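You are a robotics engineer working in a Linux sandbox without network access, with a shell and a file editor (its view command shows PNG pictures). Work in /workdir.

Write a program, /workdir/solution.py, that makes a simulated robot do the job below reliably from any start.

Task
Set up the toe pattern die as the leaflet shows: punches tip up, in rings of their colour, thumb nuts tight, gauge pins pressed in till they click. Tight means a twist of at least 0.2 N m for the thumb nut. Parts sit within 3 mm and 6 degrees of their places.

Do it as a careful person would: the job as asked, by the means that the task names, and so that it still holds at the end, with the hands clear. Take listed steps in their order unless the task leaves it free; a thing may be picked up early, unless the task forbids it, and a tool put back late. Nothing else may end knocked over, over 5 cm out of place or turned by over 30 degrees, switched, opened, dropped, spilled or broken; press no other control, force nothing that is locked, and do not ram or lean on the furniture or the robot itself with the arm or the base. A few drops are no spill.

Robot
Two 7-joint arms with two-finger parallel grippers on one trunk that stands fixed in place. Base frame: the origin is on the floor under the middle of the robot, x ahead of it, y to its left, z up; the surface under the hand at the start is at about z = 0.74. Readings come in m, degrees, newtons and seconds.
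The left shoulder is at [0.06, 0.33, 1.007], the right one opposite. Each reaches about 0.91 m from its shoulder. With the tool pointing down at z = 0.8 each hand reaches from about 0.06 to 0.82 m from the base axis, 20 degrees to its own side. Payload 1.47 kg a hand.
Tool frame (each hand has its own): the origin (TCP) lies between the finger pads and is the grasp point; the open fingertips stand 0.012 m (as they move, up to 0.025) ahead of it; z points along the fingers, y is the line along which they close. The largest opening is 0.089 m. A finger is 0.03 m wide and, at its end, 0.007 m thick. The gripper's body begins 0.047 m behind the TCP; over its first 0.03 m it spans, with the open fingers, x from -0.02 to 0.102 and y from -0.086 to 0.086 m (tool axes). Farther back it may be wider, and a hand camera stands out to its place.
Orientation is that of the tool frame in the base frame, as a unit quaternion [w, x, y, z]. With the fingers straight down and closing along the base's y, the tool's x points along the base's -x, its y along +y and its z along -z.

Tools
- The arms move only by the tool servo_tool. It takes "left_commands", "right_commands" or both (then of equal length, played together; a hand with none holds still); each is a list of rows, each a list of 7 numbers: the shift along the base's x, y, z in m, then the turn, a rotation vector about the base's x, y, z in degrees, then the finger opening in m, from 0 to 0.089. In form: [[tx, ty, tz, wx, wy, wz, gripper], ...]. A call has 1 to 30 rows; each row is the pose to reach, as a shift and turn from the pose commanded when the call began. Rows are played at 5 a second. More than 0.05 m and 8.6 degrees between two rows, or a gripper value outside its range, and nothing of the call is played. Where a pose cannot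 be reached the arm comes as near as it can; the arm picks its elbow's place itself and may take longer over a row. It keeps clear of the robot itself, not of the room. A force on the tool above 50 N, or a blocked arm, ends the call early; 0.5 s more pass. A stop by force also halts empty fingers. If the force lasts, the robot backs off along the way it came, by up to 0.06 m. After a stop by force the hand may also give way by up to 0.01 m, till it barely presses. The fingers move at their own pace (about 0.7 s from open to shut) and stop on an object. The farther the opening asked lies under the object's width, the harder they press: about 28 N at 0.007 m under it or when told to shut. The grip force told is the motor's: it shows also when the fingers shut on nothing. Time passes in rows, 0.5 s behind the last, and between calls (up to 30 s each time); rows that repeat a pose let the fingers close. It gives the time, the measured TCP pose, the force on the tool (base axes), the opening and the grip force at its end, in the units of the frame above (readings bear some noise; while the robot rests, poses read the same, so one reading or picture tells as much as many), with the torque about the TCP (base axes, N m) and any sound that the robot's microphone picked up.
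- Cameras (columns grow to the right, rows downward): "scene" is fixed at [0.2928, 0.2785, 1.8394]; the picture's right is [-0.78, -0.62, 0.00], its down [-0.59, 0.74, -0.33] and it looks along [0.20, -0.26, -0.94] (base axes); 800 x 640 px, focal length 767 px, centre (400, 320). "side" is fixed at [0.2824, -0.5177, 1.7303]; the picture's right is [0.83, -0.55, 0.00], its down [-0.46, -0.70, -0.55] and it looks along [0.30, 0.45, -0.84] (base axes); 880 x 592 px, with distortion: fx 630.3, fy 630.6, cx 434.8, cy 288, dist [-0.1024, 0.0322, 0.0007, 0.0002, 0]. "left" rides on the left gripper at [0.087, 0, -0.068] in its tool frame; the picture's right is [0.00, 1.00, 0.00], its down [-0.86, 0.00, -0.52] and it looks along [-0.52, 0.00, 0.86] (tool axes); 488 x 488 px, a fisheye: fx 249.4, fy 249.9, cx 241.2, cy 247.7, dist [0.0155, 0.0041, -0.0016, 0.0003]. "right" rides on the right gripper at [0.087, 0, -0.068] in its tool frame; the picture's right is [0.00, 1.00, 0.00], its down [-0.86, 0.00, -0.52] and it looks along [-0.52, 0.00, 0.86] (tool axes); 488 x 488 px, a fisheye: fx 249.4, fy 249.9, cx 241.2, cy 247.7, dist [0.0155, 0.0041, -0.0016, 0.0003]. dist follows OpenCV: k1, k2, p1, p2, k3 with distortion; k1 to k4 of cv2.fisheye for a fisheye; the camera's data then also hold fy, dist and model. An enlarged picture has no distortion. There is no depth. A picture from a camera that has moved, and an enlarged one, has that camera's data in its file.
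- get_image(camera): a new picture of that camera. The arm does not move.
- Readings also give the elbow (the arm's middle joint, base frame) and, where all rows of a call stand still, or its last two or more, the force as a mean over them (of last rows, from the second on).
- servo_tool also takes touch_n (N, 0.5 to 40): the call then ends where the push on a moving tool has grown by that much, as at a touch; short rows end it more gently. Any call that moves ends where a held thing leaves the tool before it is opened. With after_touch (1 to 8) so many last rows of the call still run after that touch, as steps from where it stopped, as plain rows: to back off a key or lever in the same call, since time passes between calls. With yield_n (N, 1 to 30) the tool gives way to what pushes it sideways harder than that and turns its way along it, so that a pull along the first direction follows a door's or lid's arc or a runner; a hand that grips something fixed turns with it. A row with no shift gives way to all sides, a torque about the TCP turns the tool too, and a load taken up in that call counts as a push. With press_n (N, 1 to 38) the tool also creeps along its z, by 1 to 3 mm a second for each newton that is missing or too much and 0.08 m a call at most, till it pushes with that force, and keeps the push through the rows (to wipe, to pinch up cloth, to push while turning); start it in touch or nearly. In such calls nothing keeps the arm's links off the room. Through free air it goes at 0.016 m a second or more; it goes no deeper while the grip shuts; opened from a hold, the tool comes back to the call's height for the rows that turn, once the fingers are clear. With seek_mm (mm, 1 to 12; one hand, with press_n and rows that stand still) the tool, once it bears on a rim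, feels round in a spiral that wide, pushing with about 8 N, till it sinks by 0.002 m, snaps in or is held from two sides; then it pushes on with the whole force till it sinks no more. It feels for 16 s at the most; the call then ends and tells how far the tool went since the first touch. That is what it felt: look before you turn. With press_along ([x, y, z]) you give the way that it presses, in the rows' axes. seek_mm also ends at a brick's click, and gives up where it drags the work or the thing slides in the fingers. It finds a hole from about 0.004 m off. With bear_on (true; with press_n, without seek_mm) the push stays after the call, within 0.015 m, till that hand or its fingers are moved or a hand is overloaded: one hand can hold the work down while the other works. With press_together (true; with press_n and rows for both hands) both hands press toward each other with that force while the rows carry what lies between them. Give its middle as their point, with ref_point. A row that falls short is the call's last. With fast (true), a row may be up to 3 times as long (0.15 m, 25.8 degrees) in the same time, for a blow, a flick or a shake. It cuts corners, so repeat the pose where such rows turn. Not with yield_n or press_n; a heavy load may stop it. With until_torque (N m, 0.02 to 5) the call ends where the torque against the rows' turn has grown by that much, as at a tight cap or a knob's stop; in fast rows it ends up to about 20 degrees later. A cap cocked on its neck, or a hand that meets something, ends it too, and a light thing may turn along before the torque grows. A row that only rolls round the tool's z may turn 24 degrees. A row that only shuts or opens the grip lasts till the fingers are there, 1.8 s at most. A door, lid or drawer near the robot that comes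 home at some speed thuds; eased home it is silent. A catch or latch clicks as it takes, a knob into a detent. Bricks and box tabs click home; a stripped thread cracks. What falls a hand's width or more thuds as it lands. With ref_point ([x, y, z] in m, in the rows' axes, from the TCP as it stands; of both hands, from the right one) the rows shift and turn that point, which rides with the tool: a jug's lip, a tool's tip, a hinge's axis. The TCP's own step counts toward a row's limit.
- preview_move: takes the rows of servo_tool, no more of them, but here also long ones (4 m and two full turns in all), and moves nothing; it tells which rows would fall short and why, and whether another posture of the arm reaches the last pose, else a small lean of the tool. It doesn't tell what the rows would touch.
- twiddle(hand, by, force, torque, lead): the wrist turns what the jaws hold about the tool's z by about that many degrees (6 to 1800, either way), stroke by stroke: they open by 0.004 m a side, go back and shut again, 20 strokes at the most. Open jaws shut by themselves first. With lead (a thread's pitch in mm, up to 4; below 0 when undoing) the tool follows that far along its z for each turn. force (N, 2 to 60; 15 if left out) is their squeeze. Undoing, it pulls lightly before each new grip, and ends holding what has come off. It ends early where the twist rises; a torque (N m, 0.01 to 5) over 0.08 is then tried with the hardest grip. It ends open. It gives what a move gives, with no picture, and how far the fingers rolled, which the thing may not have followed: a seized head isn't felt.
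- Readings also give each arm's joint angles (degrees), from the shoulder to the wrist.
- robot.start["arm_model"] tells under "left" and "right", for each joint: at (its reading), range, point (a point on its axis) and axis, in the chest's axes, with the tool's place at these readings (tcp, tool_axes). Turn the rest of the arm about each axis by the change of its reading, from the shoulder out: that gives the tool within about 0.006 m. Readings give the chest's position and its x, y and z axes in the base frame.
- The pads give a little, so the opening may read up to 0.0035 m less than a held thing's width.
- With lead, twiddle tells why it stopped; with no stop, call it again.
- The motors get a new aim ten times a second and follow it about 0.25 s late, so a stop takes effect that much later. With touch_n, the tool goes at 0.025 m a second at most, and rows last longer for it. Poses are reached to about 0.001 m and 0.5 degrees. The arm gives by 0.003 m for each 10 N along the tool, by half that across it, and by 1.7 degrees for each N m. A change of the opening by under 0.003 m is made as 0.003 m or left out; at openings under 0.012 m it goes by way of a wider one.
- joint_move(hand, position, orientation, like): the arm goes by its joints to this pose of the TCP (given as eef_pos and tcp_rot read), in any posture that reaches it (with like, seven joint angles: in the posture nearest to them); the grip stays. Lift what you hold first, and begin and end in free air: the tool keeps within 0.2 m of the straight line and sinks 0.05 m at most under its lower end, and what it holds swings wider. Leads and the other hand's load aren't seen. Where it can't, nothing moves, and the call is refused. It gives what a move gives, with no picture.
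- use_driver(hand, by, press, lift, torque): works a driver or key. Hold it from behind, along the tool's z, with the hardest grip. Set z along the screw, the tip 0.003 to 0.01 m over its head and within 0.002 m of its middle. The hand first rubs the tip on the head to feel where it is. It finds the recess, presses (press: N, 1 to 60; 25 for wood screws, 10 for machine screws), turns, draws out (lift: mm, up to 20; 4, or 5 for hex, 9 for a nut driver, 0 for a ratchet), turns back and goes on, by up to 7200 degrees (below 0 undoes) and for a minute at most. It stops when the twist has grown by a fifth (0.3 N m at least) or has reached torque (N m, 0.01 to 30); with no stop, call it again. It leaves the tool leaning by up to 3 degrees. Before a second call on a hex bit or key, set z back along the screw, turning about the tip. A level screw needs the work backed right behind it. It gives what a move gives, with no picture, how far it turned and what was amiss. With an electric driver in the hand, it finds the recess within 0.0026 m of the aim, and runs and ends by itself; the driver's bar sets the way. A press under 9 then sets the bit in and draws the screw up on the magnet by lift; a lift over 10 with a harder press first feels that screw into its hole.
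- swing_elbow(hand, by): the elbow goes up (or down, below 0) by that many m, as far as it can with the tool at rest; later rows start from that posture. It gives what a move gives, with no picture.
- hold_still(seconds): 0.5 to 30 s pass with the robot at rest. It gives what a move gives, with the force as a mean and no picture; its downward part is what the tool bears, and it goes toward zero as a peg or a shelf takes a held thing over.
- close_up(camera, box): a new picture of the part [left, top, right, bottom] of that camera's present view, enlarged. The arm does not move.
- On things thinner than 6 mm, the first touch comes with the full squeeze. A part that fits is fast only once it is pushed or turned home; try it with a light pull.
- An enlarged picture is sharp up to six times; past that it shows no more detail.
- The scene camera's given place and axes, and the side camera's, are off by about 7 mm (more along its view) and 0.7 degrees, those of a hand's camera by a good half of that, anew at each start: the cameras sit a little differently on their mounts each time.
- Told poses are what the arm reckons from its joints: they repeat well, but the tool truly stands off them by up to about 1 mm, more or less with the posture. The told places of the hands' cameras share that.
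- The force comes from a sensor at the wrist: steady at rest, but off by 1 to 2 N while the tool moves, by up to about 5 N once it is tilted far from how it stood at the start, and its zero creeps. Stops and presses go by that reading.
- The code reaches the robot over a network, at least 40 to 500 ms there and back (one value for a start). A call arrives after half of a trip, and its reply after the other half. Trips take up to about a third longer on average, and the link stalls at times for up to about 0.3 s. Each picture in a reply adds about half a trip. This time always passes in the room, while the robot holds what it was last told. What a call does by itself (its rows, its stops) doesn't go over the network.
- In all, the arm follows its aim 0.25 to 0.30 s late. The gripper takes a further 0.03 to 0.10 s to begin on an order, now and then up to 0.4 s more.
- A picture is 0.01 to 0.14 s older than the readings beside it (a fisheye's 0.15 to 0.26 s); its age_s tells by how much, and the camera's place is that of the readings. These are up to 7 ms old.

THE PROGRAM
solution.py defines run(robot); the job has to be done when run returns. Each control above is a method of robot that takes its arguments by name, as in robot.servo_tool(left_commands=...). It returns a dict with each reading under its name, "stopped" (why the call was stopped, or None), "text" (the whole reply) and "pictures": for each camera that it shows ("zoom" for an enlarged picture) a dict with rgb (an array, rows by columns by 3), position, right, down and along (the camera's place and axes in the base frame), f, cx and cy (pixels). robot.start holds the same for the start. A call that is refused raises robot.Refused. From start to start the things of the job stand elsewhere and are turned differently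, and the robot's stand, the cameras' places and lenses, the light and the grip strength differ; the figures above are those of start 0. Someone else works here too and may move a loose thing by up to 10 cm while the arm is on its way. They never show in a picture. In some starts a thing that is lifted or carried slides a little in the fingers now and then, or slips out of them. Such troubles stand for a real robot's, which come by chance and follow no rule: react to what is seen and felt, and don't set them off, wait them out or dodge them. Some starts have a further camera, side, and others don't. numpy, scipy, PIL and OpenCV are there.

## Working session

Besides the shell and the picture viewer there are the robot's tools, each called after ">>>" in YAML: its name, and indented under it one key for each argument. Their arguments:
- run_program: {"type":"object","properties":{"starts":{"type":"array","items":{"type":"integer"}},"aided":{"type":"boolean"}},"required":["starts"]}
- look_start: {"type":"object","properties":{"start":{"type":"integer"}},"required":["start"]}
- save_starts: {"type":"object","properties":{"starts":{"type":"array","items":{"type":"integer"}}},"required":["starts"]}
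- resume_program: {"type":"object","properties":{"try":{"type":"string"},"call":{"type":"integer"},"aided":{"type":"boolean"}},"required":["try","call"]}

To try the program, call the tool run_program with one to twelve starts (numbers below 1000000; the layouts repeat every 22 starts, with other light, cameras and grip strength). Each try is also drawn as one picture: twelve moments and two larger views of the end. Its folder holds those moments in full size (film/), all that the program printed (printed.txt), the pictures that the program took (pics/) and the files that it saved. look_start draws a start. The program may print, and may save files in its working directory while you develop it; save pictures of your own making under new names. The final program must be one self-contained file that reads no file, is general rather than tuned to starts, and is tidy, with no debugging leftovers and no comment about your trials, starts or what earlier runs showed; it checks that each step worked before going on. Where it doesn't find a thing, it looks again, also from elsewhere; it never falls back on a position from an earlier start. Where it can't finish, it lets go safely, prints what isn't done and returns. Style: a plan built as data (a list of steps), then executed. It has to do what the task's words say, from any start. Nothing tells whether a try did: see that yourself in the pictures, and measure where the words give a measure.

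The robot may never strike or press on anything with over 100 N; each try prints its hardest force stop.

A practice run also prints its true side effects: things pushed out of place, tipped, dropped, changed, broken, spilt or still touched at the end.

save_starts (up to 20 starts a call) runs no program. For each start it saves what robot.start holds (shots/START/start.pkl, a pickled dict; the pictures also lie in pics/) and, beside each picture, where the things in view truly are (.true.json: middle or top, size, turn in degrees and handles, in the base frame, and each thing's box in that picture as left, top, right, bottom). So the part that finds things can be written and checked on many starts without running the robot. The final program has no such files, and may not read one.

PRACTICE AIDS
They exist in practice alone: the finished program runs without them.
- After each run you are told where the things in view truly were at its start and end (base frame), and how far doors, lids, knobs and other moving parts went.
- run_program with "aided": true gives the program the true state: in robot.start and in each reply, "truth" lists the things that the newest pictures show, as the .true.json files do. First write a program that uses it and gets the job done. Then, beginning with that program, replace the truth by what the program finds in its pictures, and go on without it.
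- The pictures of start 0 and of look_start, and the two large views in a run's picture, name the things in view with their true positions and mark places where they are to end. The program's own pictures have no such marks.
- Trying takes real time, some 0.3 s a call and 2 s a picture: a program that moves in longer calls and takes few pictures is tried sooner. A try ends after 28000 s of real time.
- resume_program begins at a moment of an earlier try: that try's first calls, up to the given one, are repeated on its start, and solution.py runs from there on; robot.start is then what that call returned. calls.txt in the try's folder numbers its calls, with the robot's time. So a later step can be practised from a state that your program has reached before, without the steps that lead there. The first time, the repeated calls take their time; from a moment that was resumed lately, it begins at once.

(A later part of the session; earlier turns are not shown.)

```bash
cd /workdir && cat src/p6_job.py src/p7_main.py | head -c 29500
```

```text
# ---------------------------------------------------------------- the job

class Job:
    CRUISE = TABLE + 108
    VIEWPOINTS = [(0, 0, 0), (100, -90, -30), (-40, -130, 20), (110, 50, -20)]
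    TAPS = [(0, 0), (-1, 0), (1, 0), (0, 1), (0, -1), (-2, 0), (2, 0)]
    ATTEMPTS = 16

    def __init__(self, robot):
        self.robot = robot
        self.arms = [Arm(robot, "left"), Arm(robot, "right")]
        self.bench, self.last = Bench(), None
        self.turns = cycle((10, -35, 45, -10))

    def planner(self):
        return Planner(self.bench, self.arms)

    # ---- getting about

    def lifted(self, arm, tool):
        """The tool pose, raised till the empty hand passes over everything on the bench."""
        lowest = apply(tool, hand_points(round(arm.gap))[0])[:, 2].min()
        return arm.drawn_in(raised(tool, max(0, self.CRUISE - lowest)))

    def skimming(self, arm, route):
        """The route at a finger's breadth over what lies under the hand and its load, which so has not far to fall."""
        ground = cv2.dilate(self.bench.relief(), np.ones((9, 9))) + 13
        load = apply(arm.hold, box_points(arm.load.shape.low, arm.load.shape.high, 6))
        points = np.vstack([hand_points(round(arm.gap))[0], load])
        heights = [pose[2, 3] + (ground[cell_of(apply(pose, points))] - apply(pose, points)[:, 2]).max() for pose in route]
        return [arm.drawn_in(raised(pose, z - pose[2, 3])) for pose, z in zip(route, maximum_filter1d(heights, 3))]

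    def lane(self, arm, goal):
        """Poses by which a held plate comes to the die low and in front of the studs, rather than high over them."""
        front = shifted(goal, (-52, 0, 0))
        entry = rigid(goal[:3, :3], (min(arm.aim[0], front[0, 3]), arm.aim[1], goal[2, 3]))
        return [entry, front] if arm.load.kind in PLATES and apart(arm.aimed, goal) > 60 else []

    def cross(self, arm, goal, opening=None, via=()):
        """Up, across and down to the goal, drawing back on the way where the leaflet is too near."""
        gap, stride = arm.gap if opening is None else opening, 12 if arm.load else 45
        start, end = (arm.aimed, goal) if arm.load else (self.lifted(arm, arm.aimed), self.lifted(arm, goal))
        skip = [thing for thing in self.bench.things if thing.kind != "leaflet"]
        if not np.allclose(start, arm.aimed, atol=1):
            arm.move(start, stride=stride, rest=0)
        for back in (0, 50, 100, 150):
            middle = [shifted(start, (-back, 0, 0)), shifted(end, (-back, 0, 0))] if back else via
            route = arm.route([*middle, end], 0.8 * stride)
            if arm.load:
                route = self.skimming(arm, [start, *route])
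            if min(self.bench.clearance(pose, gap, skip) for pose in route) > 0:
                break
        arm.mind_posture([*route, goal], self.bench.middle()[1] + Bench.LEFT_WALL - 30)
        arm.move(*route, goal, opening=opening, stride=stride)

    def park(self, arm, viewpoint=(0, 0, 0)):
        """Takes the hand out of the other's way, to where its camera overlooks the bench."""
        middle = self.bench.middle()[1] if self.bench.one("die") else -10
        place = np.array((490, middle + 270, 1040) if arm.side == "left" else (460, middle - 320, 1040))
        tool = tool_pose(place + np.multiply(viewpoint, (1, arm.outward, 1)), 0, 30)
        if arm.twisted and not arm.load:
            arm.move(self.lifted(arm, arm.aimed), rest=0)
            arm.unwind(tool)
        if not np.allclose(tool, arm.aimed, atol=5):
            self.cross(arm, tool, None if arm.load else 89)

    def travel(self, arm, goal, opening=None, via=()):
        for other in sorted(self.arms, key=lambda other: other is arm):
            if other is not arm or arm.twisted and not arm.load:
                self.park(other)
        self.cross(arm, goal, opening, via)

    def back_off(self, arm):
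        """Takes the push off the hand, loosens empty fingers and draws the hand straight up."""
        if arm.force[2] > 10:
            arm.move(raised(arm.pose, 3), rest=0)
        if not arm.load:
            arm.grip(min(arm.gap + 5, 89))
        arm.unlock_elbow()
        if arm.pose[2, 3] < self.CRUISE + 25:
            arm.move(arm.drawn_in(raised(arm.aimed, LOOK_HEIGHT)), stride=10)

    # ---- looking

    def overlook(self, attempt):
        """Whole pictures of the bench from both hands; each attempt looks from elsewhere."""
        for arm in self.arms:
            self.park(arm, self.VIEWPOINTS[attempt % len(self.VIEWPOINTS)])
        return [arm.look() for arm in self.arms]

    def look_round(self, place, size, turn):
        """Two enlarged pictures of a square of the bench round a place (x, y), from opposite sides."""
        spot, views = at(*place, TABLE), []
        arm = min(self.arms, key=lambda arm: apart(spot, at(*arm.shoulder)))
        headings = arm.bearing(spot) + turn + np.array([-90, 90])
        for heading in sorted(headings, key=lambda heading: abs(heading - arm.aim[3])):
            tool = arm.drawn_in(tool_pose((*place, TABLE + 160), heading))
            while self.bench.clearance(tool, 89, plenty=10) < 10:
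                tool = shifted(tool, 0.05 * (arm.shoulder - tool[:3, 3]))
            self.travel(arm, tool, 89)
            views.append(self.bench.hushed(arm.zoom(Slab(size, size, 55), spot, 0)))
        return views

    def calibrate(self, arm):
        """Finds how the hand's camera truly sits, from views of the die with the wrist turned. Gives the die's pose."""
        die = self.bench.one("die")
        bearing = arm.bearing(die.pose)
        above = arm.drawn_in(tool_pose(die.pose[:3, 3] + (-20, 0, 185), 0))[:3, 3]
        poses = [tool_pose(above, bearing + turn) for turn in (-100, 0, 100)]
        views = []
        for tool in poses + [tool_pose(above + (-60, 0, 10), bearing, 20)]:
            self.travel(arm, tool, 89)
            views.append(arm.zoom(die.shape, die.pose, 22))
        correction, pose, good = calibration(views, die.shape, die.pose)
        if good < 3:
            raise Setback(f"the {arm.side} camera did not see the die well")
        arm.correction = correction
        return pose

    def find_die(self, attempt):
        bench = self.bench
        bench.things = []
        bench.find_slab("die", "blue", [TABLE], self.overlook(attempt), True)
        if not bench.one("die"):
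            raise Setback("the die is not in sight")
        die = levelled(np.mean([self.calibrate(arm) for arm in self.arms], axis=0), TABLE)
        bench.things = [Thing("die", die)] + [Thing("stud", die @ STUD_LINE @ at(*place)) for place in STUDS]
        bench.things += [Thing("lug", die @ at(-7.5, y), 1) for y in (-138, 138)]

    def survey(self, attempt):
        """Finds anew the things laid out on the bench, and looks from elsewhere while something is missing."""
        bench = self.bench
        bench.forget([thing for thing in bench.loose("block", *HANDLING) if not thing.astray])
        for viewpoint in range(attempt, attempt + 3):
            views = self.overlook(viewpoint)
            bench.find_leaflet(views)
            if not bench.one("block"):
                bench.find_slab("block", "wood", [TABLE], views, bench.free_cells("die", "rack"))
            bench.find_plates(views)
            bench.find_rings(self.arms, views)
            if not bench.lacks("leaflet", "block", *PLATES, *LYING_LOOSE):
                break
        block, arm = bench.one("block"), self.arms[1]
        if block:
            self.travel(arm, arm.drawn_in(block.pose @ tool_pose((5, 0, 150), 0)), 89)
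            bench.stock_block(arm)

    def search(self, kind, places):
        """Looks for a lost part round the places in turn, and at each lead from two more sides. Tells whether it is found."""
        bench, shape = self.bench, SHAPES[kind]
        length = (shape.high - shape.low).max()
        for place in places:
            turn, bar, found = next(self.turns), 0.17 if np.linalg.norm(place - places[0]) < 60 else 0.24, None
            for lead in bench.leads(kind, self.look_round(place, 125 + 0.7 * length, turn), place, bar - 0.11):
                views = self.look_round(lead.centre[:2], 15 + length, turn - np.copysign(50, turn))
                guesses = [lead.pose, end_for_end(shape, lead.pose)] if stance_of(lead.pose) == LYING else [lead.pose]
                for score, thing in bench.sightings(kind, views, guesses):
                    if score > bar:
                        bar, found = score, thing
                if bar > 0.3:
                    break
            if found:
                bench.things.append(found)
                return True
        return False

    def examine(self, arm, thing, kinds, doubts, *searches):
        """Measures a part as the best fitting of the kinds, from other sides too where need be."""
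        here, centre, self.last = arm.aimed, at(*thing.centre), thing
        for turn in (0, 40, -40):
            if turn:
                self.travel(arm, self.lifted(arm, centre @ at(yaw=turn) @ inverse(centre) @ here))
            view = self.bench.close_view(arm, thing, 6 + max(searches[0][:3]) + 8 * thing.astray)
            fits = {kind: fit([view], SHAPES[kind], thing.pose, doubts, *searches) for kind in kinds}
            kind = max(fits, key=lambda kind: fits[kind].support)
            pose, seen = fits[kind].pose, fits[kind].support > 0.55
            if not seen:
                score, pose = likeliest([self.bench.hushed(view, thing)], SHAPES[kind], [pose, thing.pose])
                seen = score > (0.17 if thing.astray else 0.35)
            if seen:
                thing.kind, thing.pose, thing.doubt = kind, pose, 0.3
                return
        self.bench.dismiss(thing)
        raise Setback(f"the {thing.kind} is not where it should be")

    # ---- taking a part

    def take(self, grasp):
        """Looks closely at the part and grips it. Tells whether it did; it doesn't where the look calls for a new choice."""
        bench, (_, arm, thing, grip, opening) = self.bench, grasp
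        kind, expected, lying = thing.kind, thing.pose, stance_of(thing.pose) == LYING
        bench.tried.append(expected @ grip.tool)
        self.travel(arm, raised(expected @ grip.tool, LOOK_HEIGHT), open_gap(grip.gap))
        if bench.in_block(thing):
            bench.follow_block(arm)
            self.examine(arm, thing, RINGS if kind in RINGS else [kind], (1, 1, 0.3, 0.5, 0.5, 0), (3.5, 3.5, 0, 0, 0, 0))
            bench.holes.add(min(SLOTS, key=lambda slot: apart(bench.one("block").pose @ at(*slot), thing.pose)))
        else:
            turn, span = 4 if kind in PLATES else 9 * lying, 5 if thing.astray else 11
            self.examine(arm, thing, [kind], (5, 5, 0.3, 0.2 * (not lying), 0.2, turn), (span, span, 0, 0, 0, turn))
        if thing.kind != kind or apart(thing.pose, expected) > 5:
            return False
        tool = thing.pose @ grip.tool
        arm.move(raised(tool, LOOK_HEIGHT), raised(tool, 22), opening=opening, rest=0)
        # A low part is only held where the fingers, which grow longer as they shut, come right down on the ground beside it.
        flat = thing.astray and bench.clearance(raised(tool, -6 if thing.shape.slender else -3.5), grip.gap, [thing]) <= 0
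        growth = max(0, finger_length(grip.gap) - finger_length(opening))
        if not arm.feel(raised(tool, -(4 + growth) * flat), 5, stride=2.5 if flat else 5):
            if arm.pose[2, 3] + growth * flat - tool[2, 3] > 1.5:
                thing.misses, thing.astray = thing.misses + 1, not bench.in_block(thing)
                raise Setback(f"the fingers met something beside the {kind}")
            arm.move(raised(arm.aimed, 0.6 + growth), rest=0)
        aside = apply(inverse(tool), thing.centre)[0]
        if grip.gap == thing.shape.height and abs(aside) > 14:
            # Fingers that came down clear of a wall draw up to it, so as to get at both ends.
            arm.feel(arm.aimed @ at(aside - np.copysign(5, aside)), 3)
        if not arm.seize(thing, grip.gap):
            bench.dismiss(thing)
            raise Setback(f"the fingers missed the {kind}")
        bench.forget([thing])
        thing.step, thing.misses = None, 0
        arm.move(raised(arm.aimed, 22), stride=8, rest=0)
        return True

    def hand_over(self, giver, handover):
        """Offers the held rod to the other hand, which sees that it comes tip first and takes it. Gives that hand."""
        thing, (offer, taker, grip) = giver.load, handover
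        self.travel(giver, offer)
        thing.pose = giver.pose @ giver.hold
        tool = thing.pose @ grip.tool
        self.cross(taker, tool @ at(z=-LOOK_HEIGHT), open_gap(grip.gap))
        if thing.kind in RINGS and not self.tip_first(thing):
            giver.hold = end_for_end(thing.shape, giver.hold)
            raise Setback(f"the {thing.kind} is held by its tip")
        try:
            taker.feel(tool, 5)
            if np.linalg.norm(taker.pose[:3, 3] - tool[:3, 3]) > 5 or not taker.seize(thing, grip.gap):
                raise Setback(f"the other hand did not get hold of the {thing.kind}")
            giver.release()
        finally:
            empty = giver if taker.load else taker
            empty.grip(open_gap(grip.gap))
            empty.move(empty.aimed @ at(z=-LOOK_HEIGHT))
        return taker

    def tip_first(self, thing):
        """Whether a punch between the two hands fits what they see better as it is taken to lie than end for end."""
        views = [arm.zoom(thing.shape, thing.pose, 8) for arm in self.arms]
        this_way, that_way = (sum(fit([view], thing.shape, pose, (2,) * 6, (4, 4, 0, 0, 0, 0)).support for view in views)
                              for pose in (thing.pose, end_for_end(thing.shape, thing.pose)))
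        return this_way > that_way

    def dislodge(self, thing):
        """Pushes or drags a part that the fingers cannot get round; it has to be sought anew."""
        shove, self.last = self.planner().shove(thing), thing
        if shove:
            arm, tools = shove
            self.bench.tried.append(tools[0])
            self.travel(arm, raised(tools[0], LOOK_HEIGHT), 0)
            if thing.kind in PLATES:
                arm.feel(raised(tools[1], -4), 5)
                arm.wipe(tools[-1][:3, 3] - tools[1][:3, 3])
            elif arm.feel(tools[0], 5, stride=5):
                arm.feel(tools[-1], 8)
        self.bench.dismiss(thing)

    # ---- putting it down

    def measure_load(self, arm, bumped):
        """Finds how the part lies in the fingers. A rod that was bumped may have swung far round between them."""
        thing, turn = arm.load, np.eye(4)
        if thing.kind in PLATES:
            thing.pose = arm.pose @ arm.hold
            found = self.bench.measure(arm, thing, (1, 3, 2, 3, 0.7, 0.7), (0, 6, 6, 6, 0, 0), (2, 0, 0, 0, 0, 1))
        else:
            turn = at(yaw=np.degrees(np.arctan2(arm.hold[1, 0], -arm.hold[1, 1])))
            thing.pose = arm.pose @ arm.hold @ turn
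            view, pads = self.bench.close_view(arm, thing, 18), at(z=thing.shape.height - 12)
            fits = {swing: fit([view], thing.shape, thing.pose @ pads @ tipped(swing) @ inverse(pads),
                               (0.7, 0.5, 2.5, 0.4, 4, 0), (0, 1.2, 10, 0, 0, 0), (0, 0, 0, 0, 12, 0))
                    for swing in (range(-36, 37, 12) if bumped and thing.shape.slender else [0])}
            found = fits[max(fits, key=lambda swing: fits[swing].support - abs(swing) / 200
                             + likeness(view, thing.shape, fits[swing].pose))]
        if found.support > (0.4 if bumped else 0.55):
            # One view tells depth poorly, so a rod that has not clearly slid keeps its height.
            pose, ray = found.pose, found.pose[:3, 3] - arm.eye[:3, 3]
            slide = pose[2, 3] - thing.pose[2, 3]
            if thing.shape.slender and abs(slide) < 2:
                pose = shifted(pose, -ray * slide / ray[2])
            arm.hold = inverse(arm.pose) @ pose @ inverse(turn)

    def sight(self, arm, goal, pose):
        """Where a pose that belongs to the goal lies, going by a look at the goal's guide from the hand."""
        if not goal.guide:
            return pose
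        self.bench.things.append(arm.load)
        found = self.bench.measure(arm, goal.guide, (2, 2, 0.5, 0.2, 0.2, 1), (2.5, 2.5, 0, 0, 0, 0))
        self.bench.forget([arm.load])
        return found.pose @ inverse(goal.guide.pose) @ pose if found.support > 0.5 else pose

    def let_down(self, arm, goal, target, drop):
        """Lowers the part to drop over the target, tapping round for the way in. Tells whether it got deep enough."""
        def tool(height, offset):
            return shifted(target, apply(at(yaw=heading_of(arm.pose)), (*offset, height))) @ inverse(arm.hold)

        if not arm.feel(tool(goal.mouth + 4, (0, 0)), 6, stride=5):
            raise Setback(f"something is in the way of the {arm.load.kind}")
        for offset in self.TAPS:
            arm.move(tool(goal.mouth + 3, offset), stride=10)
            arm.feel(tool(drop if goal.guide else -2, offset), 5)
            height = (arm.pose @ arm.hold)[2, 3] - target[2, 3]
            if height < goal.drop + 1.5 or not goal.guide:
                return True
            if arm.load.shape.slender and height < goal.mouth - 2.5:
                break
        return False

    def put(self, arm, goal):
        """Sets the held part on the goal, lets go and sees that it rests there."""
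        thing, lying = arm.load, stance_of(goal.poses[0]) == LYING
        for attempt in range(4):
            setting = self.planner().setting(arm, thing, arm.hold, arm.gap, goal)
            if not setting:
                raise Setback(f"the hand has no room to set the {thing.kind} down")
            self.bench.tried.append(setting.pose @ inverse(arm.hold))
            over = raised(setting.pose, goal.mouth + HOVER) @ inverse(arm.hold)
            self.travel(arm, over, via=self.lane(arm, over) if goal.step else ())
            if not lying:
                self.measure_load(arm, bumped=attempt > 0)
                if tilt_of(over @ arm.hold) > 8:
                    continue
            target = self.sight(arm, goal, setting.pose)
            if self.let_down(arm, goal, target, setting.drop):
                break
        else:
            raise Setback(f"the {thing.kind} does not go in")
        push = HANDLING[thing.kind].push if goal.step else 0
        thing.fast = push > 0 and arm.push(arm.hold[:3, 3], target[:3, 3] + (0, 0, setting.drop - 2), push)
        thing.pose, thing.astray = goal.poses[0] if lying else setting.pose, not goal.guide
        arm.release()
        arm.move(arm.drawn_in(raised(arm.aimed, LOOK_HEIGHT)))
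        self.bench.things.append(thing)
        if goal.guide:
            self.confirm(arm, thing, target, goal.mouth, goal.mouth if push else 2.5)
            thing.pose = setting.pose

    def confirm(self, arm, thing, pose, leeway, slack=2.5):
        """Sees that the part is at the pose. It is sought up to leeway higher, and passes up to slack."""
        thing.pose, plate = pose, thing.kind in PLATES
        self.examine(arm, thing, [thing.kind], (0.7, 0.7, 4, 1, 1, 0.7 * plate), (2, 2, min(leeway, 14), 0, 0, 0))
        if thing.pose[2, 3] - pose[2, 3] > slack:
            thing.astray = True
            raise Setback(f"the {thing.kind} stands too high")
        thing.pose, thing.doubt = pose, 0.0

    # ---- the steps

    def seat(self, step, height):
        return self.bench.one("die").pose @ STUD_LINE @ at(*step.place, height)

    def bring(self, step):
        """Brings a part to rest at the step's place, one that has gone astray before any other. Gives the part."""
        bench, handling = self.bench, HANDLING[step.kind]
        rest = self.seat(step, handling.rest)
        goal = Goal(turned_round(step.kind, rest), handling.drop - handling.rest, handling.mouth - handling.rest,
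                    bench.one(handling.guide), step)
        for _ in range(12):
            things = bench.loose(step.kind)
            if not things:
                self.last = Thing(step.kind, rest)
                raise Setback(f"no {step.kind} is in sight")
            for thing in things:
                sunk = thing.pose[2, 3] - rest[2, 3] < (goal.mouth if handling.push else 2)
                if sunk and apart(thing.pose, rest) < 2 and tilt_of(thing.pose) < 4:
                    thing.pose, thing.doubt = levelled(rest, thing.pose[2, 3]), 0.0
                    return thing
            things = [thing for thing in things if thing.astray] or things
            move = self.planner().move(things, goal)
            if not move:
                if things[0].astray or step.kind in LYING_LOOSE:
                    self.dislodge(things[0])
                raise Setback(f"the hands cannot get at the {step.kind}")
            grasp, place = move
            if self.take(grasp):
                arm, place = (self.hand_over(grasp.arm, place), goal) if isinstance(place, Handover) else (grasp.arm, place)
                self.put(arm, place)
                if place is goal:
                    return grasp.thing
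        raise Setback(f"the {step.kind} could not be brought to its place")

    def stand_over(self, thing, depth, gap):
        """Brings the best placed hand over a part on the die, and gives the arm and the tool's pose at the part."""
        arm, tool = best_approach(self.arms, thing, depth, gap)
        self.travel(arm, arm.drawn_in(raised(tool, LOOK_HEIGHT)), open_gap(thing.shape.width))
        expected, top = thing.pose, (0, 0, thing.shape.height)
        self.examine(arm, thing, [thing.kind], (0.7, 0.7, 4, 1, 1, 0), (2, 2, 11, 0, 0, 0))
        return arm, shifted(tool, apply(thing.pose, top) - apply(expected, top))

    def screw_tight(self, nut, seat):
        arm, tool = self.stand_over(nut, 13, nut.shape.width)
        arm.move(raised(tool, 16))
        if not arm.feel(tool, 5):
            raise Setback("the fingers met something beside the thumb nut")
        if not any(arm.screw(1800, TWIST) >= TIGHT for _ in range(9)):
            raise Setback("the thumb nut does not come tight")
        arm.move(arm.drawn_in(raised(arm.aimed, LOOK_HEIGHT)))
        self.confirm(arm, nut, seat, 9)

    def press_home(self, pin, seat):
        """Pushes on the head of a pin that has not yet clicked, with shut fingers."""
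        arm, tool = self.stand_over(pin, 0, 0)
        head, proud = apply(pin.pose, (0, 0, pin.shape.height)), pin.pose[2, 3] - seat[2, 3]
        arm.move(raised(tool, 10), opening=0, rest=4)
        clicked = arm.push(apply(inverse(tool), head), head - (0, 0, proud + 5), 34)
        arm.move(arm.drawn_in(raised(arm.aimed, LOOK_HEIGHT)))
        self.confirm(arm, pin, seat, 11)
        if not clicked and proud > 1:
            raise Setback("the gauge pin did not click")

    def do(self, step):
        thing = next((thing for thing in self.bench.things if thing.step is step), None) or self.bring(step)
        thing.step, thing.astray = step, False
        if step.finish and not thing.fast:
            getattr(self, step.finish)(thing, self.seat(step, HANDLING[step.kind].seat))
        thing.fast = True

    def steps_left(self):
        return [step for step in PLAN if not any(thing.step is step and thing.fast for thing in self.bench.things)]

    # ---- setbacks

    def free_hands(self):
        """Draws the hands back and puts down what they hold."""
        for arm in sorted(self.arms, key=lambda arm: arm.pose[2, 3]):
            self.back_off(arm)
            if arm.load:
                self.put(arm, self.planner().resting_place(arm))

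    def take_stock(self, attempt):
        """Surveys the bench anew. A lost part is sought where it was last before that, and farther and farther round after."""
        lost = self.last if self.last and self.bench.lacks(self.last.kind) else None
        if not (lost and self.search(lost.kind, [lost.centre[:2]])):
            self.survey(attempt)
            if lost and self.bench.lacks(lost.kind) and not self.search(lost.kind, self.bench.beat(lost.centre[:2])):
                raise Impasse(f"the {lost.kind} cannot be found")

    def persist(self, action):
        """Runs action(attempt) till it meets no setback."""
        for attempt in range(self.ATTEMPTS):
            try:
                if attempt:
                    self.free_hands()
                return action(attempt)
            except (Setback, self.robot.Refused) as setback:
                print("Setback:", setback)
        raise Impasse("new attempts do not help")

    def carry_out(self, step):
        def action(attempt):
            if attempt:
                self.take_stock(attempt - 1)
            self.do(step)

        self.bench.tried = []
        self.persist(action)

    def withdraw(self, attempt):
        """Parks the hands. A part for which no better place turns up is lowered till it touches, and let go."""
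        for arm in self.arms:
            if arm.load:
                with suppress(Setback):
                    arm.feel(raised(arm.aimed, -130), 5)
                arm.release()
        for arm in sorted(self.arms, key=lambda arm: arm.pose[2, 3]):
            self.park(arm)


def run(robot):
    job = Job(robot)
    try:
        job.persist(job.find_die)
        job.persist(job.survey)
        while job.steps_left():
            job.carry_out(job.steps_left()[0])
    except Impasse as impasse:
        print("Giving up:", impasse)
        with suppress(Impasse):
            job.persist(lambda _: job.free_hands())
    with suppress(Impasse):
        job.persist(job.withdraw)
    for step in job.steps_left():
        print(f"Not done: the {step.kind} at {step.place}")
    if not job.steps_left():
        print("The die is set up.")
```

```bash
cd /workdir && cat src/p5_planner.py; cat src/dev.py; cat tmp/ds.py
```

```text
# ---------------------------------------------------------------- choosing how to hold and set a part

# A goal is a place for a part: its resting poses there, all as good as each other; how high over them the part may
# be let go and where it starts to go in; the thing that the place is measured from; the step that it completes.
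Goal = namedtuple("Goal", "poses drop mouth guide step", defaults=[0, None, None])
Grip = namedtuple("Grip", "style cost gap tool")
Grasp = namedtuple("Grasp", "cost arm thing grip opening")
Setting = namedtuple("Setting", "cost pose drop")
Handover = namedtuple("Handover", "offer taker grip")
LOOK_HEIGHT, HOVER = 45, 22
MAKESHIFT = 20  # Grips of this cost or more only serve to shift a part to where it can be taken better.
LEANS = (0, 2, 4, *range(7, 56, 4), -2, -4, *range(-7, -36, -4))


def headings(kind):
    return (-90, 90) if kind in PLATES else range(0, 360, 15)


def turned_round(kind, pose):
    """The poses in which a part looks as it does in this one."""
    return np.array([pose @ at(yaw=heading - headings(kind)[0]) for heading in headings(kind)])


def lowest_edge(lean):
    """Where the TCP stands from the place with which shut, leaning fingers push."""
    return at(min(3 * lean, 11), 0, -finger_length(0))


def grips_from_above(kind, bite, width):
    """Ways (cost, gap, tool pose) to hold a part that stands at the origin, where it has that width."""
    shape = SHAPES[kind]
    depths = {bite: 0} if bite < shape.height - 1.2 else {bite: 0, shape.height - 1.2: bite - shape.height + 1.2}
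    depths.update({bite - 5: 15} if kind in STANDING_IN_BLOCK else {})
    for lean, depth, offset in product(LEANS, depths, (0,) if kind in PLATES else (0, -5, 5)):
        tips = tool_pose((0, 0, shape.height - depth), 0, lean)
        yield abs(offset) / 5 + depths[depth], width, tips @ at(np.clip(lean / 4, -11, 11) + offset, 0, -finger_length(width))
    # A plate may also be held off its middle, or across two opposite edges by a hand that leans sideways.
    for lean, offset, roll in product((0, -12, 12, 24, 36), range(-75, 76, 25), (0, -9, 9, -18, 18)) if kind in PLATES else ():
        sine, cosine = abs(np.sin(np.radians(roll))), np.cos(np.radians(roll))
        gap, depth = width * cosine + shape.height * sine, min(shape.height - 1.2, 6) + width * sine / 2
        yield (MAKESHIFT + abs(offset) / 4 + abs(roll) / 3, gap,
               tool_pose((offset, 0, shape.height - depth), 0, lean, roll) @ at(lean / 4, 0, -finger_length(gap)))


def grips_lying(shape):
    """Ways (cost, gap, tool pose) to hold a round part whose axis lies along x: by its side, or by its two ends."""
    def tool(x, offset, radius, heading, lean, gap):
        depth = min(radius - 2.3, 9) - 12 * abs(np.sin(np.radians(lean)))
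        return at(x, 0, -depth, heading) @ tool_pose((offset, 0, 0), 0, lean) @ at(z=-finger_length(gap))

    leans = (0, 10, 20, 30, 40)
    for low, high, radius in shape.drums:
        side = np.outer(np.arange(low, high, 0.25), (1, 0, 0))
        for heading, lean, x in product((0, 180), leans + (() if shape.slender else (-30, -25, -20)), np.arange(low - 10, high + 10, 2)):
            pose = tool(x, 0, radius, heading, lean, 2 * radius)
            along, _, ahead = apply(inverse(pose), side).T
            held = side[(abs(along) < 12) & (ahead < finger_length(2 * radius)), 0]
            if len(held) >= (12 if lean and shape.slender else 20) and not any(abs(z - x) < 19 and other > radius for z, other in shape.corners):
                yield 60 / np.ptp(held) + abs(held.mean() - (low + high) / 2) / 4, 2 * radius, pose
    skews, radius = (0, -10, 10, -20, 20) if shape.slender else (0,), min(radius for _, _, radius in shape.drums)
    stands = [(offset, 0) for offset in (0, -5, 5, -9, 9, -17, 17)] + [(min(lean / 3, 9), lean) for lean in leans[1:]]
    for heading, skew, (offset, lean) in product((-90, 90), skews, stands):
        yield (MAKESHIFT + abs(offset) / 2 + abs(skew) / 3 + lean / 4, shape.height,
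               tool(shape.height / 2, offset, radius, heading + skew, lean, shape.height))


def grips_to_hand_over(kind, lean):
    """The grips on a rod: one across its foot, and one on its top that leans so much."""
    shape = SHAPES[kind]
    foot = tipped(-LYING) @ tool_pose((shape.height - 38 - 12 * (kind not in RINGS), 0, -1.7), 180) @ at(z=-finger_length(SHANK))
    top = tool_pose((0, 0, shape.height - HANDLING[kind].bite), 180, lean) @ at(lean / 4, 0, -finger_length(shape.width))
    return Grip(None, 0, SHANK, foot), Grip(None, 0, shape.width, top)


@lru_cache(maxsize=None)
def grips(kind, stance):
    """The ways to hold a part in that stance, as tool poses in its own frame. Those of one style set it down alike."""
    shape, bite = SHAPES[kind], HANDLING[kind].bite
    if stance == LYING and kind not in PLATES:
        styles, frames = grips_lying(shape), [tipped(-LYING)]
    elif stance == FLIPPED:
        styles = grips_from_above(kind, bite + 2, SHANK if shape.slender else shape.width)
        frames = turned_round(kind, at(z=shape.height) @ tipped(FLIPPED))
    else:
        styles, frames = grips_from_above(kind, bite, shape.width), [at(yaw=heading) for heading in headings(kind)]
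    return [Grip((stance, style, kind in PLATES and side), cost, gap, frame @ tool)
            for style, (cost, gap, tool) in enumerate(styles) for side, frame in enumerate(frames)]


class Planner:
    """Chooses grasps and places on the bench as it is at the moment."""

    def __init__(self, bench, arms):
        self.bench, self.arms, self.openings = bench, arms, {}

    def without(self, *things):
        return Planner(Bench(other for other in self.bench.things if other not in things), self.arms)

    def strain(self, arm, tools, lift):
        """How awkward each tool pose is for the arm, there and lifted; infinite where it is out of the arm's range.

        Poses like those already tried in this step count as awkward, so that a new attempt goes another way.
        """
        spare = np.minimum(arm.spare_reach(tools), arm.spare_reach(tools, lift))
        winding, tilt, roll = arm.winding(tools), 180 - tilt_of(tools), abs(tools[:, 2, 1])
        able = ((spare > 0) & (tilt < 73) & (winding < np.minimum(160, 300 - 3.2 * tilt)) & (arm.wrist_bend(tools) > 5)
                & (tools[:, 2, 0] > -0.77) & (roll < 0.45)
                & (arm.outward * (tools[:, 1, 3] - self.bench.middle()[1]) > -190))
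        repeats = sum((abs(tools - tried) < (0.3, 0.3, 0.3, 12)).all((1, 2)) for tried in self.bench.tried)
        return np.where(able, tilt / 4 + winding / 40 + 15 * roll + np.maximum(12 - spare, 0) / 2 + 3 * repeats, np.inf)

    def setting(self, arm, thing, hold, gap, goal, budget=np.inf):
        """The best way to set a part, held so, on the goal; None where the hand has no room or reach."""
        tools = goal.poses @ inverse(hold)
        costs, best = self.strain(arm, tools, goal.mouth + HOVER), None
        if thing.kind in PLATES:
            costs += abs(wrapped(yaw_of(goal.poses) - yaw_of(thing.pose))) / 30
        if goal.step:
            costs[tilt_of(tools) < 180 - 36] = np.inf
        for k in np.argsort(costs):
            for drop in np.linspace(0, goal.drop, 1 + int(np.ceil(goal.drop / 3))):
                if costs[k] + drop / 2 >= budget:
                    break
                room = self.bench.clearance(raised(tools[k], drop), release_gap(gap), [thing])
                room = self.bench.clearance(raised(tools[k], drop), gap, [thing], room)
                cost = costs[k] + drop / 2 + 3 * max(0, 2.5 - room)
                if room > 0.8 and cost < budget:
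                    best, budget = Setting(cost, goal.poses[k], drop), cost
        return best

    def opening(self, thing, grip):
        """How far to open the fingers on the way to a grip, and what the lack of room costs: infinite where there is none."""
        tool = thing.pose @ grip.tool
        shut = self.bench.clearance(tool, grip.gap, [thing])
        for opening, cost in ((open_gap(grip.gap), 0), (release_gap(grip.gap), 12)):
            room = self.bench.clearance(tool, opening, [thing], shut)
            room = self.bench.clearance(raised(tool, 25), opening, [thing], room)
            if room > 0.5 + thing.misses:
                return opening, cost + 3 * max(0, 2.5 - room)
        return None, np.inf

    def grasp(self, things, goal=None):
        """The best grasp on one of the things that also lets it be set on the goal; None where there is none."""
        ways = []
        for thing, arm in product(things, self.arms):
            stances = {stance_of(thing.pose), stance_of(tipped(max(tilt_of(thing.pose) - 20, 0)))}
            choice = [grip for stance in stances for grip in grips(thing.kind, stance)
                      if grip.cost < MAKESHIFT or not (goal and goal.step)]
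            costs = self.strain(arm, thing.pose @ np.array([grip.tool for grip in choice]), LOOK_HEIGHT)
            costs += apart(thing.pose, at(*arm.shoulder)) / 200
            ways += [(cost + grip.cost, arm, thing, grip) for cost, grip in zip(costs, choice) if cost < np.inf]
        best, budget, settings = None, np.inf, {}
        for cost, arm, thing, grip in sorted(ways, key=lambda way: way[0]):
            if cost + settings.get((arm, grip.style), 0) >= budget:
                continue
            if (thing, id(grip)) not in self.openings:
                self.openings[thing, id(grip)] = self.opening(thing, grip)
            opening, tightness = self.openings[thing, id(grip)]
            if goal and opening and (arm, grip.style) not in settings:
                setting = self.setting(arm, thing, inverse(grip.tool), grip.gap, goal, budget - cost)
                settings[arm, grip.style] = setting.cost if setting else np.inf
            cost += tightness + settings.get((arm, grip.style), 0)
            if cost < budget:
                best, budget = Grasp(cost, arm, thing, grip, opening), cost
        return best

    def roomiest(self, thing, poses, under=()):
        """Of the poses, a few that lie apart, within easy reach and with the most room round the thing."""
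        points, chosen = box_points(thing.shape.low, thing.shape.high, 10), []
        rooms = [self.bench.room(apply(pose, points), np.zeros(len(points)), [thing, *under], 40) for pose in poses]
        for room, pose in sorted(zip(rooms, poses), key=lambda pair: apart(pair[1], self.bench.handy()) / 20 - pair[0]):
            if room > 12 and len(chosen) < 4 and all(apart(pose, other) > 55 for other in chosen):
                chosen.append(pose)
        return chosen

    def bare_spots(self, thing):
        return self.roomiest(thing, [at(x, self.bench.middle()[1] + y, TABLE)
                                     for x, y in product(range(410, 640, 30), range(-150, 151, 30))])

    def stands(self, thing, shun=at()):
        """Goals away from shun at which the thing can stand for a while: in the block or on the rack, else on the bench."""
        block, rack, goals = self.bench.one("block"), self.bench.one("rack"), []
        if block and thing.kind in STANDING_IN_BLOCK:
            holes = [block.pose @ at(*slot, SLOT_FLOOR) for slot in self.bench.holes if apart(block.pose @ at(*slot), shun) > 55]
            goals = [Goal(turned_round(thing.kind, pose), 6, 13, block) for pose in self.roomiest(thing, holes, [block])]
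        on_rails = [rack.pose @ at(z=20)] if rack and thing.kind in PLATES else []
        poses = self.roomiest(thing, on_rails, self.bench.all("rack", "rail")) + self.bare_spots(thing)
        return goals + [Goal(turned_round(thing.kind, pose), 3) for pose in poses if apart(pose, shun) > 55]

    def beds(self, thing):
        """Goals at which a round thing can lie on its side on the bare bench."""
        if thing.kind in PLATES:
            return []
        lying = at(z=thing.shape.radius) @ tipped(LYING) @ at(z=-thing.shape.height / 2)
        return [Goal(turned_round(thing.kind, spot @ at(yaw=yaw) @ lying), 6 if thing.shape.slender else 3)
                for spot, yaw in product(self.bare_spots(thing), (0, 90, -90, 180))]

    def resting_place(self, arm):
        """The first of the stands and beds on which the arm can set its load about as easily as on any."""
        goals = self.stands(arm.load) + self.beds(arm.load)
        settings = [self.setting(arm, arm.load, arm.hold, arm.gap, goal) for goal in goals]
        costs = np.array([setting.cost if setting else np.inf for setting in settings])
        if not any(settings):
            raise Setback(f"there is no place to put the {arm.load.kind} down")
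        return goals[np.argmax(costs < costs.min() + 8)]

    def handover(self, thing, goal):
        """A grasp on the foot of a lying rod, and a handover in the air after which the other hand can set it on the goal."""
        foot, _ = grips_to_hand_over(thing.kind, 0)
        (opening, _), ways = self.opening(thing, foot), []
        spots = [raised(spot, height) for spot, height in product(self.bare_spots(thing), (35, 65))] if opening else []
        for (giver, taker), lean in product((self.arms, self.arms[::-1]), (0, 7, 14, 21, 28)):
            _, top = grips_to_hand_over(thing.kind, lean)
            setting = spots and self.setting(taker, thing, inverse(top.tool), top.gap, goal)
            for spot in spots if setting else ():
                pose = spot @ at(yaw=90 * taker.outward) @ tipped(50 - lean / 3)
                cost = (self.strain(giver, np.array([thing.pose, pose]) @ foot.tool, LOOK_HEIGHT).sum() + setting.cost
                        + self.strain(taker, pose[None] @ top.tool, LOOK_HEIGHT)[0] + (spot[2, 3] - TABLE) / 10)
                if cost < np.inf and all(self.bench.clearance(pose @ grip.tool, 30, [thing]) > 2 for grip in (foot, top)):
                    ways.append((Grasp(cost, giver, thing, foot, opening), Handover(pose @ foot.tool, taker, top)))
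        return min(ways, key=lambda way: way[0].cost, default=None)

    def righting(self, thing, goal):
        """A grasp and a place or handover by which the thing comes upright, within reach of a hand that can set it on the goal."""
        if thing.shape.slender and stance_of(thing.pose) == LYING:
            return self.handover(thing, goal)
        later = self.without(thing)
        for stand in self.stands(thing):
            grasp = self.grasp([thing], stand)
            if grasp and later.grasp([Thing(thing.kind, stand.poses[0])], goal):
                return grasp, stand
        return None

    def detour(self, thing, goal):
        """A move that brings the thing nearer to the goal: it is righted, or laid where it can be."""
        move, later = self.righting(thing, goal), self.without(thing)
        for bed in self.beds(thing) if not move and stance_of(thing.pose) != UPRIGHT else ():
            grasp = self.grasp([thing], bed)
            if grasp and later.righting(Thing(thing.kind, bed.poses[0]), goal):
                return grasp, bed
        return move

    def clearing(self, thing):
        """A grasp and a stand that take a neighbour out of the fingers' way to the thing."""
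        covered, centre = any(plate.step for plate in self.bench.all("stripper plate")), at(*thing.centre)
        near = [other for other in self.bench.all(*STANDING_IN_BLOCK, *LYING_LOOSE)
                if other is not thing and not (covered and other.step) and apart(other.pose, centre) < 55]
        near.sort(key=lambda other: apart(other.pose, centre))
        groups = [[other] for other in near] + [near[:count] for count in range(2, len(near) + 1)]
        for group in (group for group in groups if self.without(*group).grasp([thing])):
            for other in group:
                for stand in self.stands(other, shun=centre):
                    grasp = self.grasp([other], stand)
                    if grasp:
                        return grasp, stand
        return None

    def pushes(self, thing):
        """Ways (cost, path of the fingertips) to push a round part toward more room."""
        points = apply(thing.pose, surface_points(thing.kind)[::7])
        for bearing in range(0, 360, 10):
            ahead, aside = at(yaw=bearing)[:3, :2].T
            rear = points[points @ ahead < (points @ ahead).min() + 1].mean(0) - (0, 0, 1.5)
            near, far = (self.bench.room(points + way * ahead + (0, 0, 3), np.zeros(len(points)), [thing], 15) for way in (6, 20))
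            for offset in (0, -5, 5) if near > 0 else ():
                yield abs(offset) - far, [rear + way * ahead + offset * aside for way in (-20, -10, 0, 10)]

    def drags(self, plate):
        """Ways (cost, path of the fingertips) to press on a plate and draw it to where it can be gripped."""
        points, later = apply(plate.pose, surface_points(plate.kind)[::23]), self.without(plate)
        for bearing in range(0, 360, 30):
            for way in (20, 40, 65):
                shift = apply(at(yaw=bearing), (way, 0, 0))
                if later.bench.room(points + shift + (0, 0, 3), np.zeros(len(points)), (), 1) <= 0:
                    break
                moved = Thing(plate.kind, shifted(plate.pose, shift))
                grasp = later.grasp([moved])
                cost = (grasp.cost if grasp else 70) + way / 8 + apart(moved.pose, self.bench.handy()) / 10
                for offset in (0, -40, 40):
                    top = apply(plate.pose, (0, offset, plate.shape.height))
                    yield cost + abs(offset) / 4, [top + (0, 0, 9), top, top + shift / 2, top + shift]

    def shove(self, thing):
        """An arm and the tool poses along which its shut fingers best shift the thing; None where they can't."""
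        ways = []
        for cost, path in self.drags(thing) if thing.kind in PLATES else self.pushes(thing):
            bearing = np.degrees(np.arctan2(*(path[-1] - path[0])[1::-1]))
            for arm, turn, lean in product(self.arms, (0, 90, 180, 270), (0, 15, 30)):
                tools = np.array([tool_pose(point, bearing + turn, lean) @ lowest_edge(lean) for point in path])
                ways.append((cost + self.strain(arm, tools, LOOK_HEIGHT).mean(), arm, tools))
        for cost, arm, tools in sorted(ways, key=lambda way: way[0]):
            if cost < np.inf and self.bench.clearance(tools[0], 0) > 1 and all(self.bench.clearance(tool, 0, [thing]) > 0.3 for tool in tools):
                return arm, tools
        return None

    def move(self, things, goal):
        """A grasp and where it takes its part: to the goal if it can, else on the way there. None where there is none."""
        grasp = self.grasp(things, goal)
        if grasp:
            return grasp, goal
        moves = (self.detour(thing, goal) or self.clearing(thing) for thing in things)
        return next(filter(None, moves), None)


def best_approach(arms, thing, depth, gap):
    """An arm and the most upright tool pose that brings the fingertips to that depth under the middle of a part's top."""
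    point = thing.pose[:3, 3] + (0, 0, thing.shape.height - depth)
    for lean in range(45):
        tips = at(z=-finger_length(gap)) if gap else lowest_edge(lean)
        tools = {arm: tool_pose(point, arm.bearing(thing.pose), lean) @ tips for arm in arms}
        arm = max(arms, key=lambda arm: arm.spare_reach(tools[arm]))
        if arm.spare_reach(tools[arm], 8) > (4 if gap else 10):
            return arm, tools[arm]
    raise Setback(f"the {thing.kind} is out of reach")


# ================================================================ development harness
import pickle as _pickle, time as _time, os as _os, traceback as _tb

class _Proxy:
    def __init__(s, robot, n=0):
        s._r, s.n, s.start, s.Refused = robot, n, robot.start, robot.Refused
        s.t = robot.start.get('time', 0); s.truth = robot.start.get('truth')
    def __getattr__(s, name):
        f = getattr(s._r, name)
        def call(**kw):
            t = _time.time()
            r = f(**kw); s.n += 1; s.t = r.get('time', s.t); s.truth = r.get('truth') or s.truth
            h = 'left' if ('left_commands' in kw or kw.get('hand') == 'left' or kw.get('camera') == 'left') else 'right'
            opts = {k: v for k, v in kw.items() if not k.endswith('_commands')}
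            if name in ('close_up', 'get_image'):
                _log(f'  #{s.n} {name} {opts}')
            else:
                extra = [l for l in r['text'].split('\n') if l.strip() and not l.startswith(('left_', 'right_', 'chest', 'time', 'left joints', 'right joints'))]
                rows = kw.get(h + '_commands', [])
                _log(f"  #{s.n} t{s.t:.0f} {name[:5]} {h[0]} {len(rows)} {opts or ''} p{np.round(np.array(r[h+'_eef_pos'])*1e3,1).tolist()} g{r[h+'_finger_gap']*1e3:.1f} F{r[h+'_wrist_force']} j{[int(v) for v in r[h+'_joint angles']]} ey{r[h+'_elbow'][1]:.2f} {extra or ''}")
            return r
        return call

_LOG = open('log.txt', 'w')
def _log(*a):
    _LOG.write(' '.join(str(x) for x in a) + '\n'); _LOG.flush()
_print = print
def print(*a):
    _log('>>', *a)
    _print(f'#{_R.n}', *a)
_R = None
def _p6(M):
    return np.round(np.r_[M[:3, 3], Rotation.from_matrix(M[:3, :3]).as_rotvec(degrees=True)], 2).tolist()
_fit, _nfit = fit, [0]
_QUIET = [False]
def fit(views, shape, guess, doubts, *searches):
    out = _fit(views, shape, guess, doubts, *searches); view = views[0]
    if _QUIET[0]: return out
    name = next((k for k, v in SHAPES.items() if v is shape), '?'); _nfit[0] += 1
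    tag = f"f{_R.n:04d}_{_nfit[0]:03d}_{name.replace(' ', '_')}"
    _log(f'    {tag} sup {out.support:.2f}/{out.shown} at {np.round(out.pose[:3,3],2).tolist()} yaw {yaw_of(out.pose):.2f} d {_p6(inverse(guess) @ out.pose)}')
    im = np.ascontiguousarray(view.picture['rgb'][..., ::-1])
    for P, c in ((guess, (255, 128, 0)), (out.pose, (0, 0, 255))):
        pts, _ = shown_outline(view, shape, P)
        if len(pts):
            for u in view.project(apply(P, pts)):
                cv2.circle(im, (int(u[0] * 16), int(u[1] * 16)), 12, c, -1, cv2.LINE_AA, 4)
    cv2.imwrite(tag + '.jpg', im, [cv2.IMWRITE_JPEG_QUALITY, 85])
    pic = dict(view.picture); pic['rgb'] = cv2.imencode('.jpg', np.ascontiguousarray(pic['rgb']), [cv2.IMWRITE_JPEG_QUALITY, 97, cv2.IMWRITE_JPEG_SAMPLING_FACTOR, cv2.IMWRITE_JPEG_SAMPLING_FACTOR_444])[1]
    _pickle.dump(dict(pic=pic, corr=inverse(view.told) @ view.pose, screens=view.screens, kind=name, guess=guess, doubts=doubts, searches=searches, out=tuple(out)), open(tag + '.pkl', 'wb'))
    return out
_move = Arm.move
def _move2(self, *a, **k):
    try:
        return _move(self, *a, **k)
    finally:
        _log('      aim err', np.round(self.coordinates(self.pose, self.aim[3]) - self.aim, 1).tolist())
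Arm.move = _move2

_choose = Planner.move
def _choose2(self, things, goal):
    t = _time.process_time()
    mv = _choose(self, things, goal)
    if not mv: return mv
    g, p = mv
    _log(f'  -- choose {g.thing.kind} at {np.round(g.thing.pose[:3,3],1).tolist()} {g.arm.side} att {np.round(attitude_of(g.thing.pose @ g.grip.tool)).tolist()} gap {g.grip.gap:.0f}/{g.opening:.0f} cost {g.cost:.1f} {"" if p is goal else "HANDOVER " + str(np.round(p.offer[:3,3]).tolist()) if isinstance(p, Handover) else "STOPOVER " + str((np.round(p.poses[0][:3,3]).tolist(), stance_of(p.poses[0])))} cpu {_time.process_time()-t:.1f}')
    return g, p
Planner.move = _choose2
_setting = Job.let_down
def _let_down(self, arm, goal, target, drop):
    _log(f'  -- let_down target {np.round(target[:3,3],2).tolist()} drop {drop:.1f} att {np.round(attitude_of(target @ inverse(arm.hold)),1).tolist()} hold {_p6(arm.hold)}')
    return _setting(self, arm, goal, target, drop)
Job.let_down = _let_down
_survey = Job.survey
def _survey2(self, attempt):
    try:
        return _survey(self, attempt)
    finally:
        for t in self.bench.things:
            _log(f'      {t.kind} {np.round(t.pose[:3,3],1).tolist()} yaw {yaw_of(t.pose):.1f} {"placed" if t.step else ""}')
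Job.survey = _survey2
import sys,pickle,glob; sys.path.insert(0,'.')
from lib_dev import *
exec(''.join(open(f).read() for f in sorted(glob.glob('src/p[1-9]*.py'))))
def unpack(vs):
    out=[]
    for v in vs:
        p=dict(v['pic']); p['rgb']=cv2.imdecode(p['rgb'],1); out.append(View(p,v['corr'],v['screens']))
    return out
def loadds(f):
    d=pickle.load(open(f,'rb')); d['views']=unpack(d['views']); d['near']=unpack(d['near']); b=Bench()
    for k,pose,doubt,placed in d['things']:
        t=Thing(k,pose,doubt); t.step=PLAN[0] if placed else None; b.things.append(t)
    d['bench']=b; d['f']=f; t=d['t2']; d['c']=np.array(t['centre'])*1e3; d['tag']=f[-17:-13]+'/'+f[-8:-4]
    d['pose']=at(*d['c'],t['yaw'])@tipped(t['tilt'])@at(z=-SHAPES[d['kind']].height/2)
    return d
FILES=sorted(glob.glob('runs/027_start*/look*.pkl'))
def crop(v,p,r=45,size=200,pose=None,shape=None):
    c=v.project(np.array([p]))[0]; s=r/v.pixel_size(p)
    M=np.array([[size/2/s,0,size/2-c[0]*size/2/s],[0,size/2/s,size/2-c[1]*size/2/s]])
    im=cv2.warpAffine(np.ascontiguousarray(v.picture['rgb'][...,::-1]),M,(size,size),flags=cv2.INTER_AREA)
    if pose is not None:
        u=v.project(apply(pose,[(0,0,-8),(0,0,shape.height+8)]))@M[:,:2].T+M[:,2]
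        for q,col in zip(u,((255,0,0),(0,0,255))): cv2.circle(im,tuple(int(x) for x in q),2,col,-1)
    return im
def loadfit(f):
    d=pickle.load(open(f,'rb')); p=dict(d['pic']); p['rgb']=cv2.imdecode(p['rgb'],1)
    return View(p,d['corr'],d['screens']),d
def loadlook(f):
    d=pickle.load(open(f,'rb')); b=Bench()
    for k,pose,doubt,placed in d['things']:
        t=Thing(k,pose,doubt); t.step=PLAN[0] if placed else None; b.things.append(t)
    d['bench']=b; d['views']=[b.hushed(v) for v in unpack(d['views'])]
    return d
```

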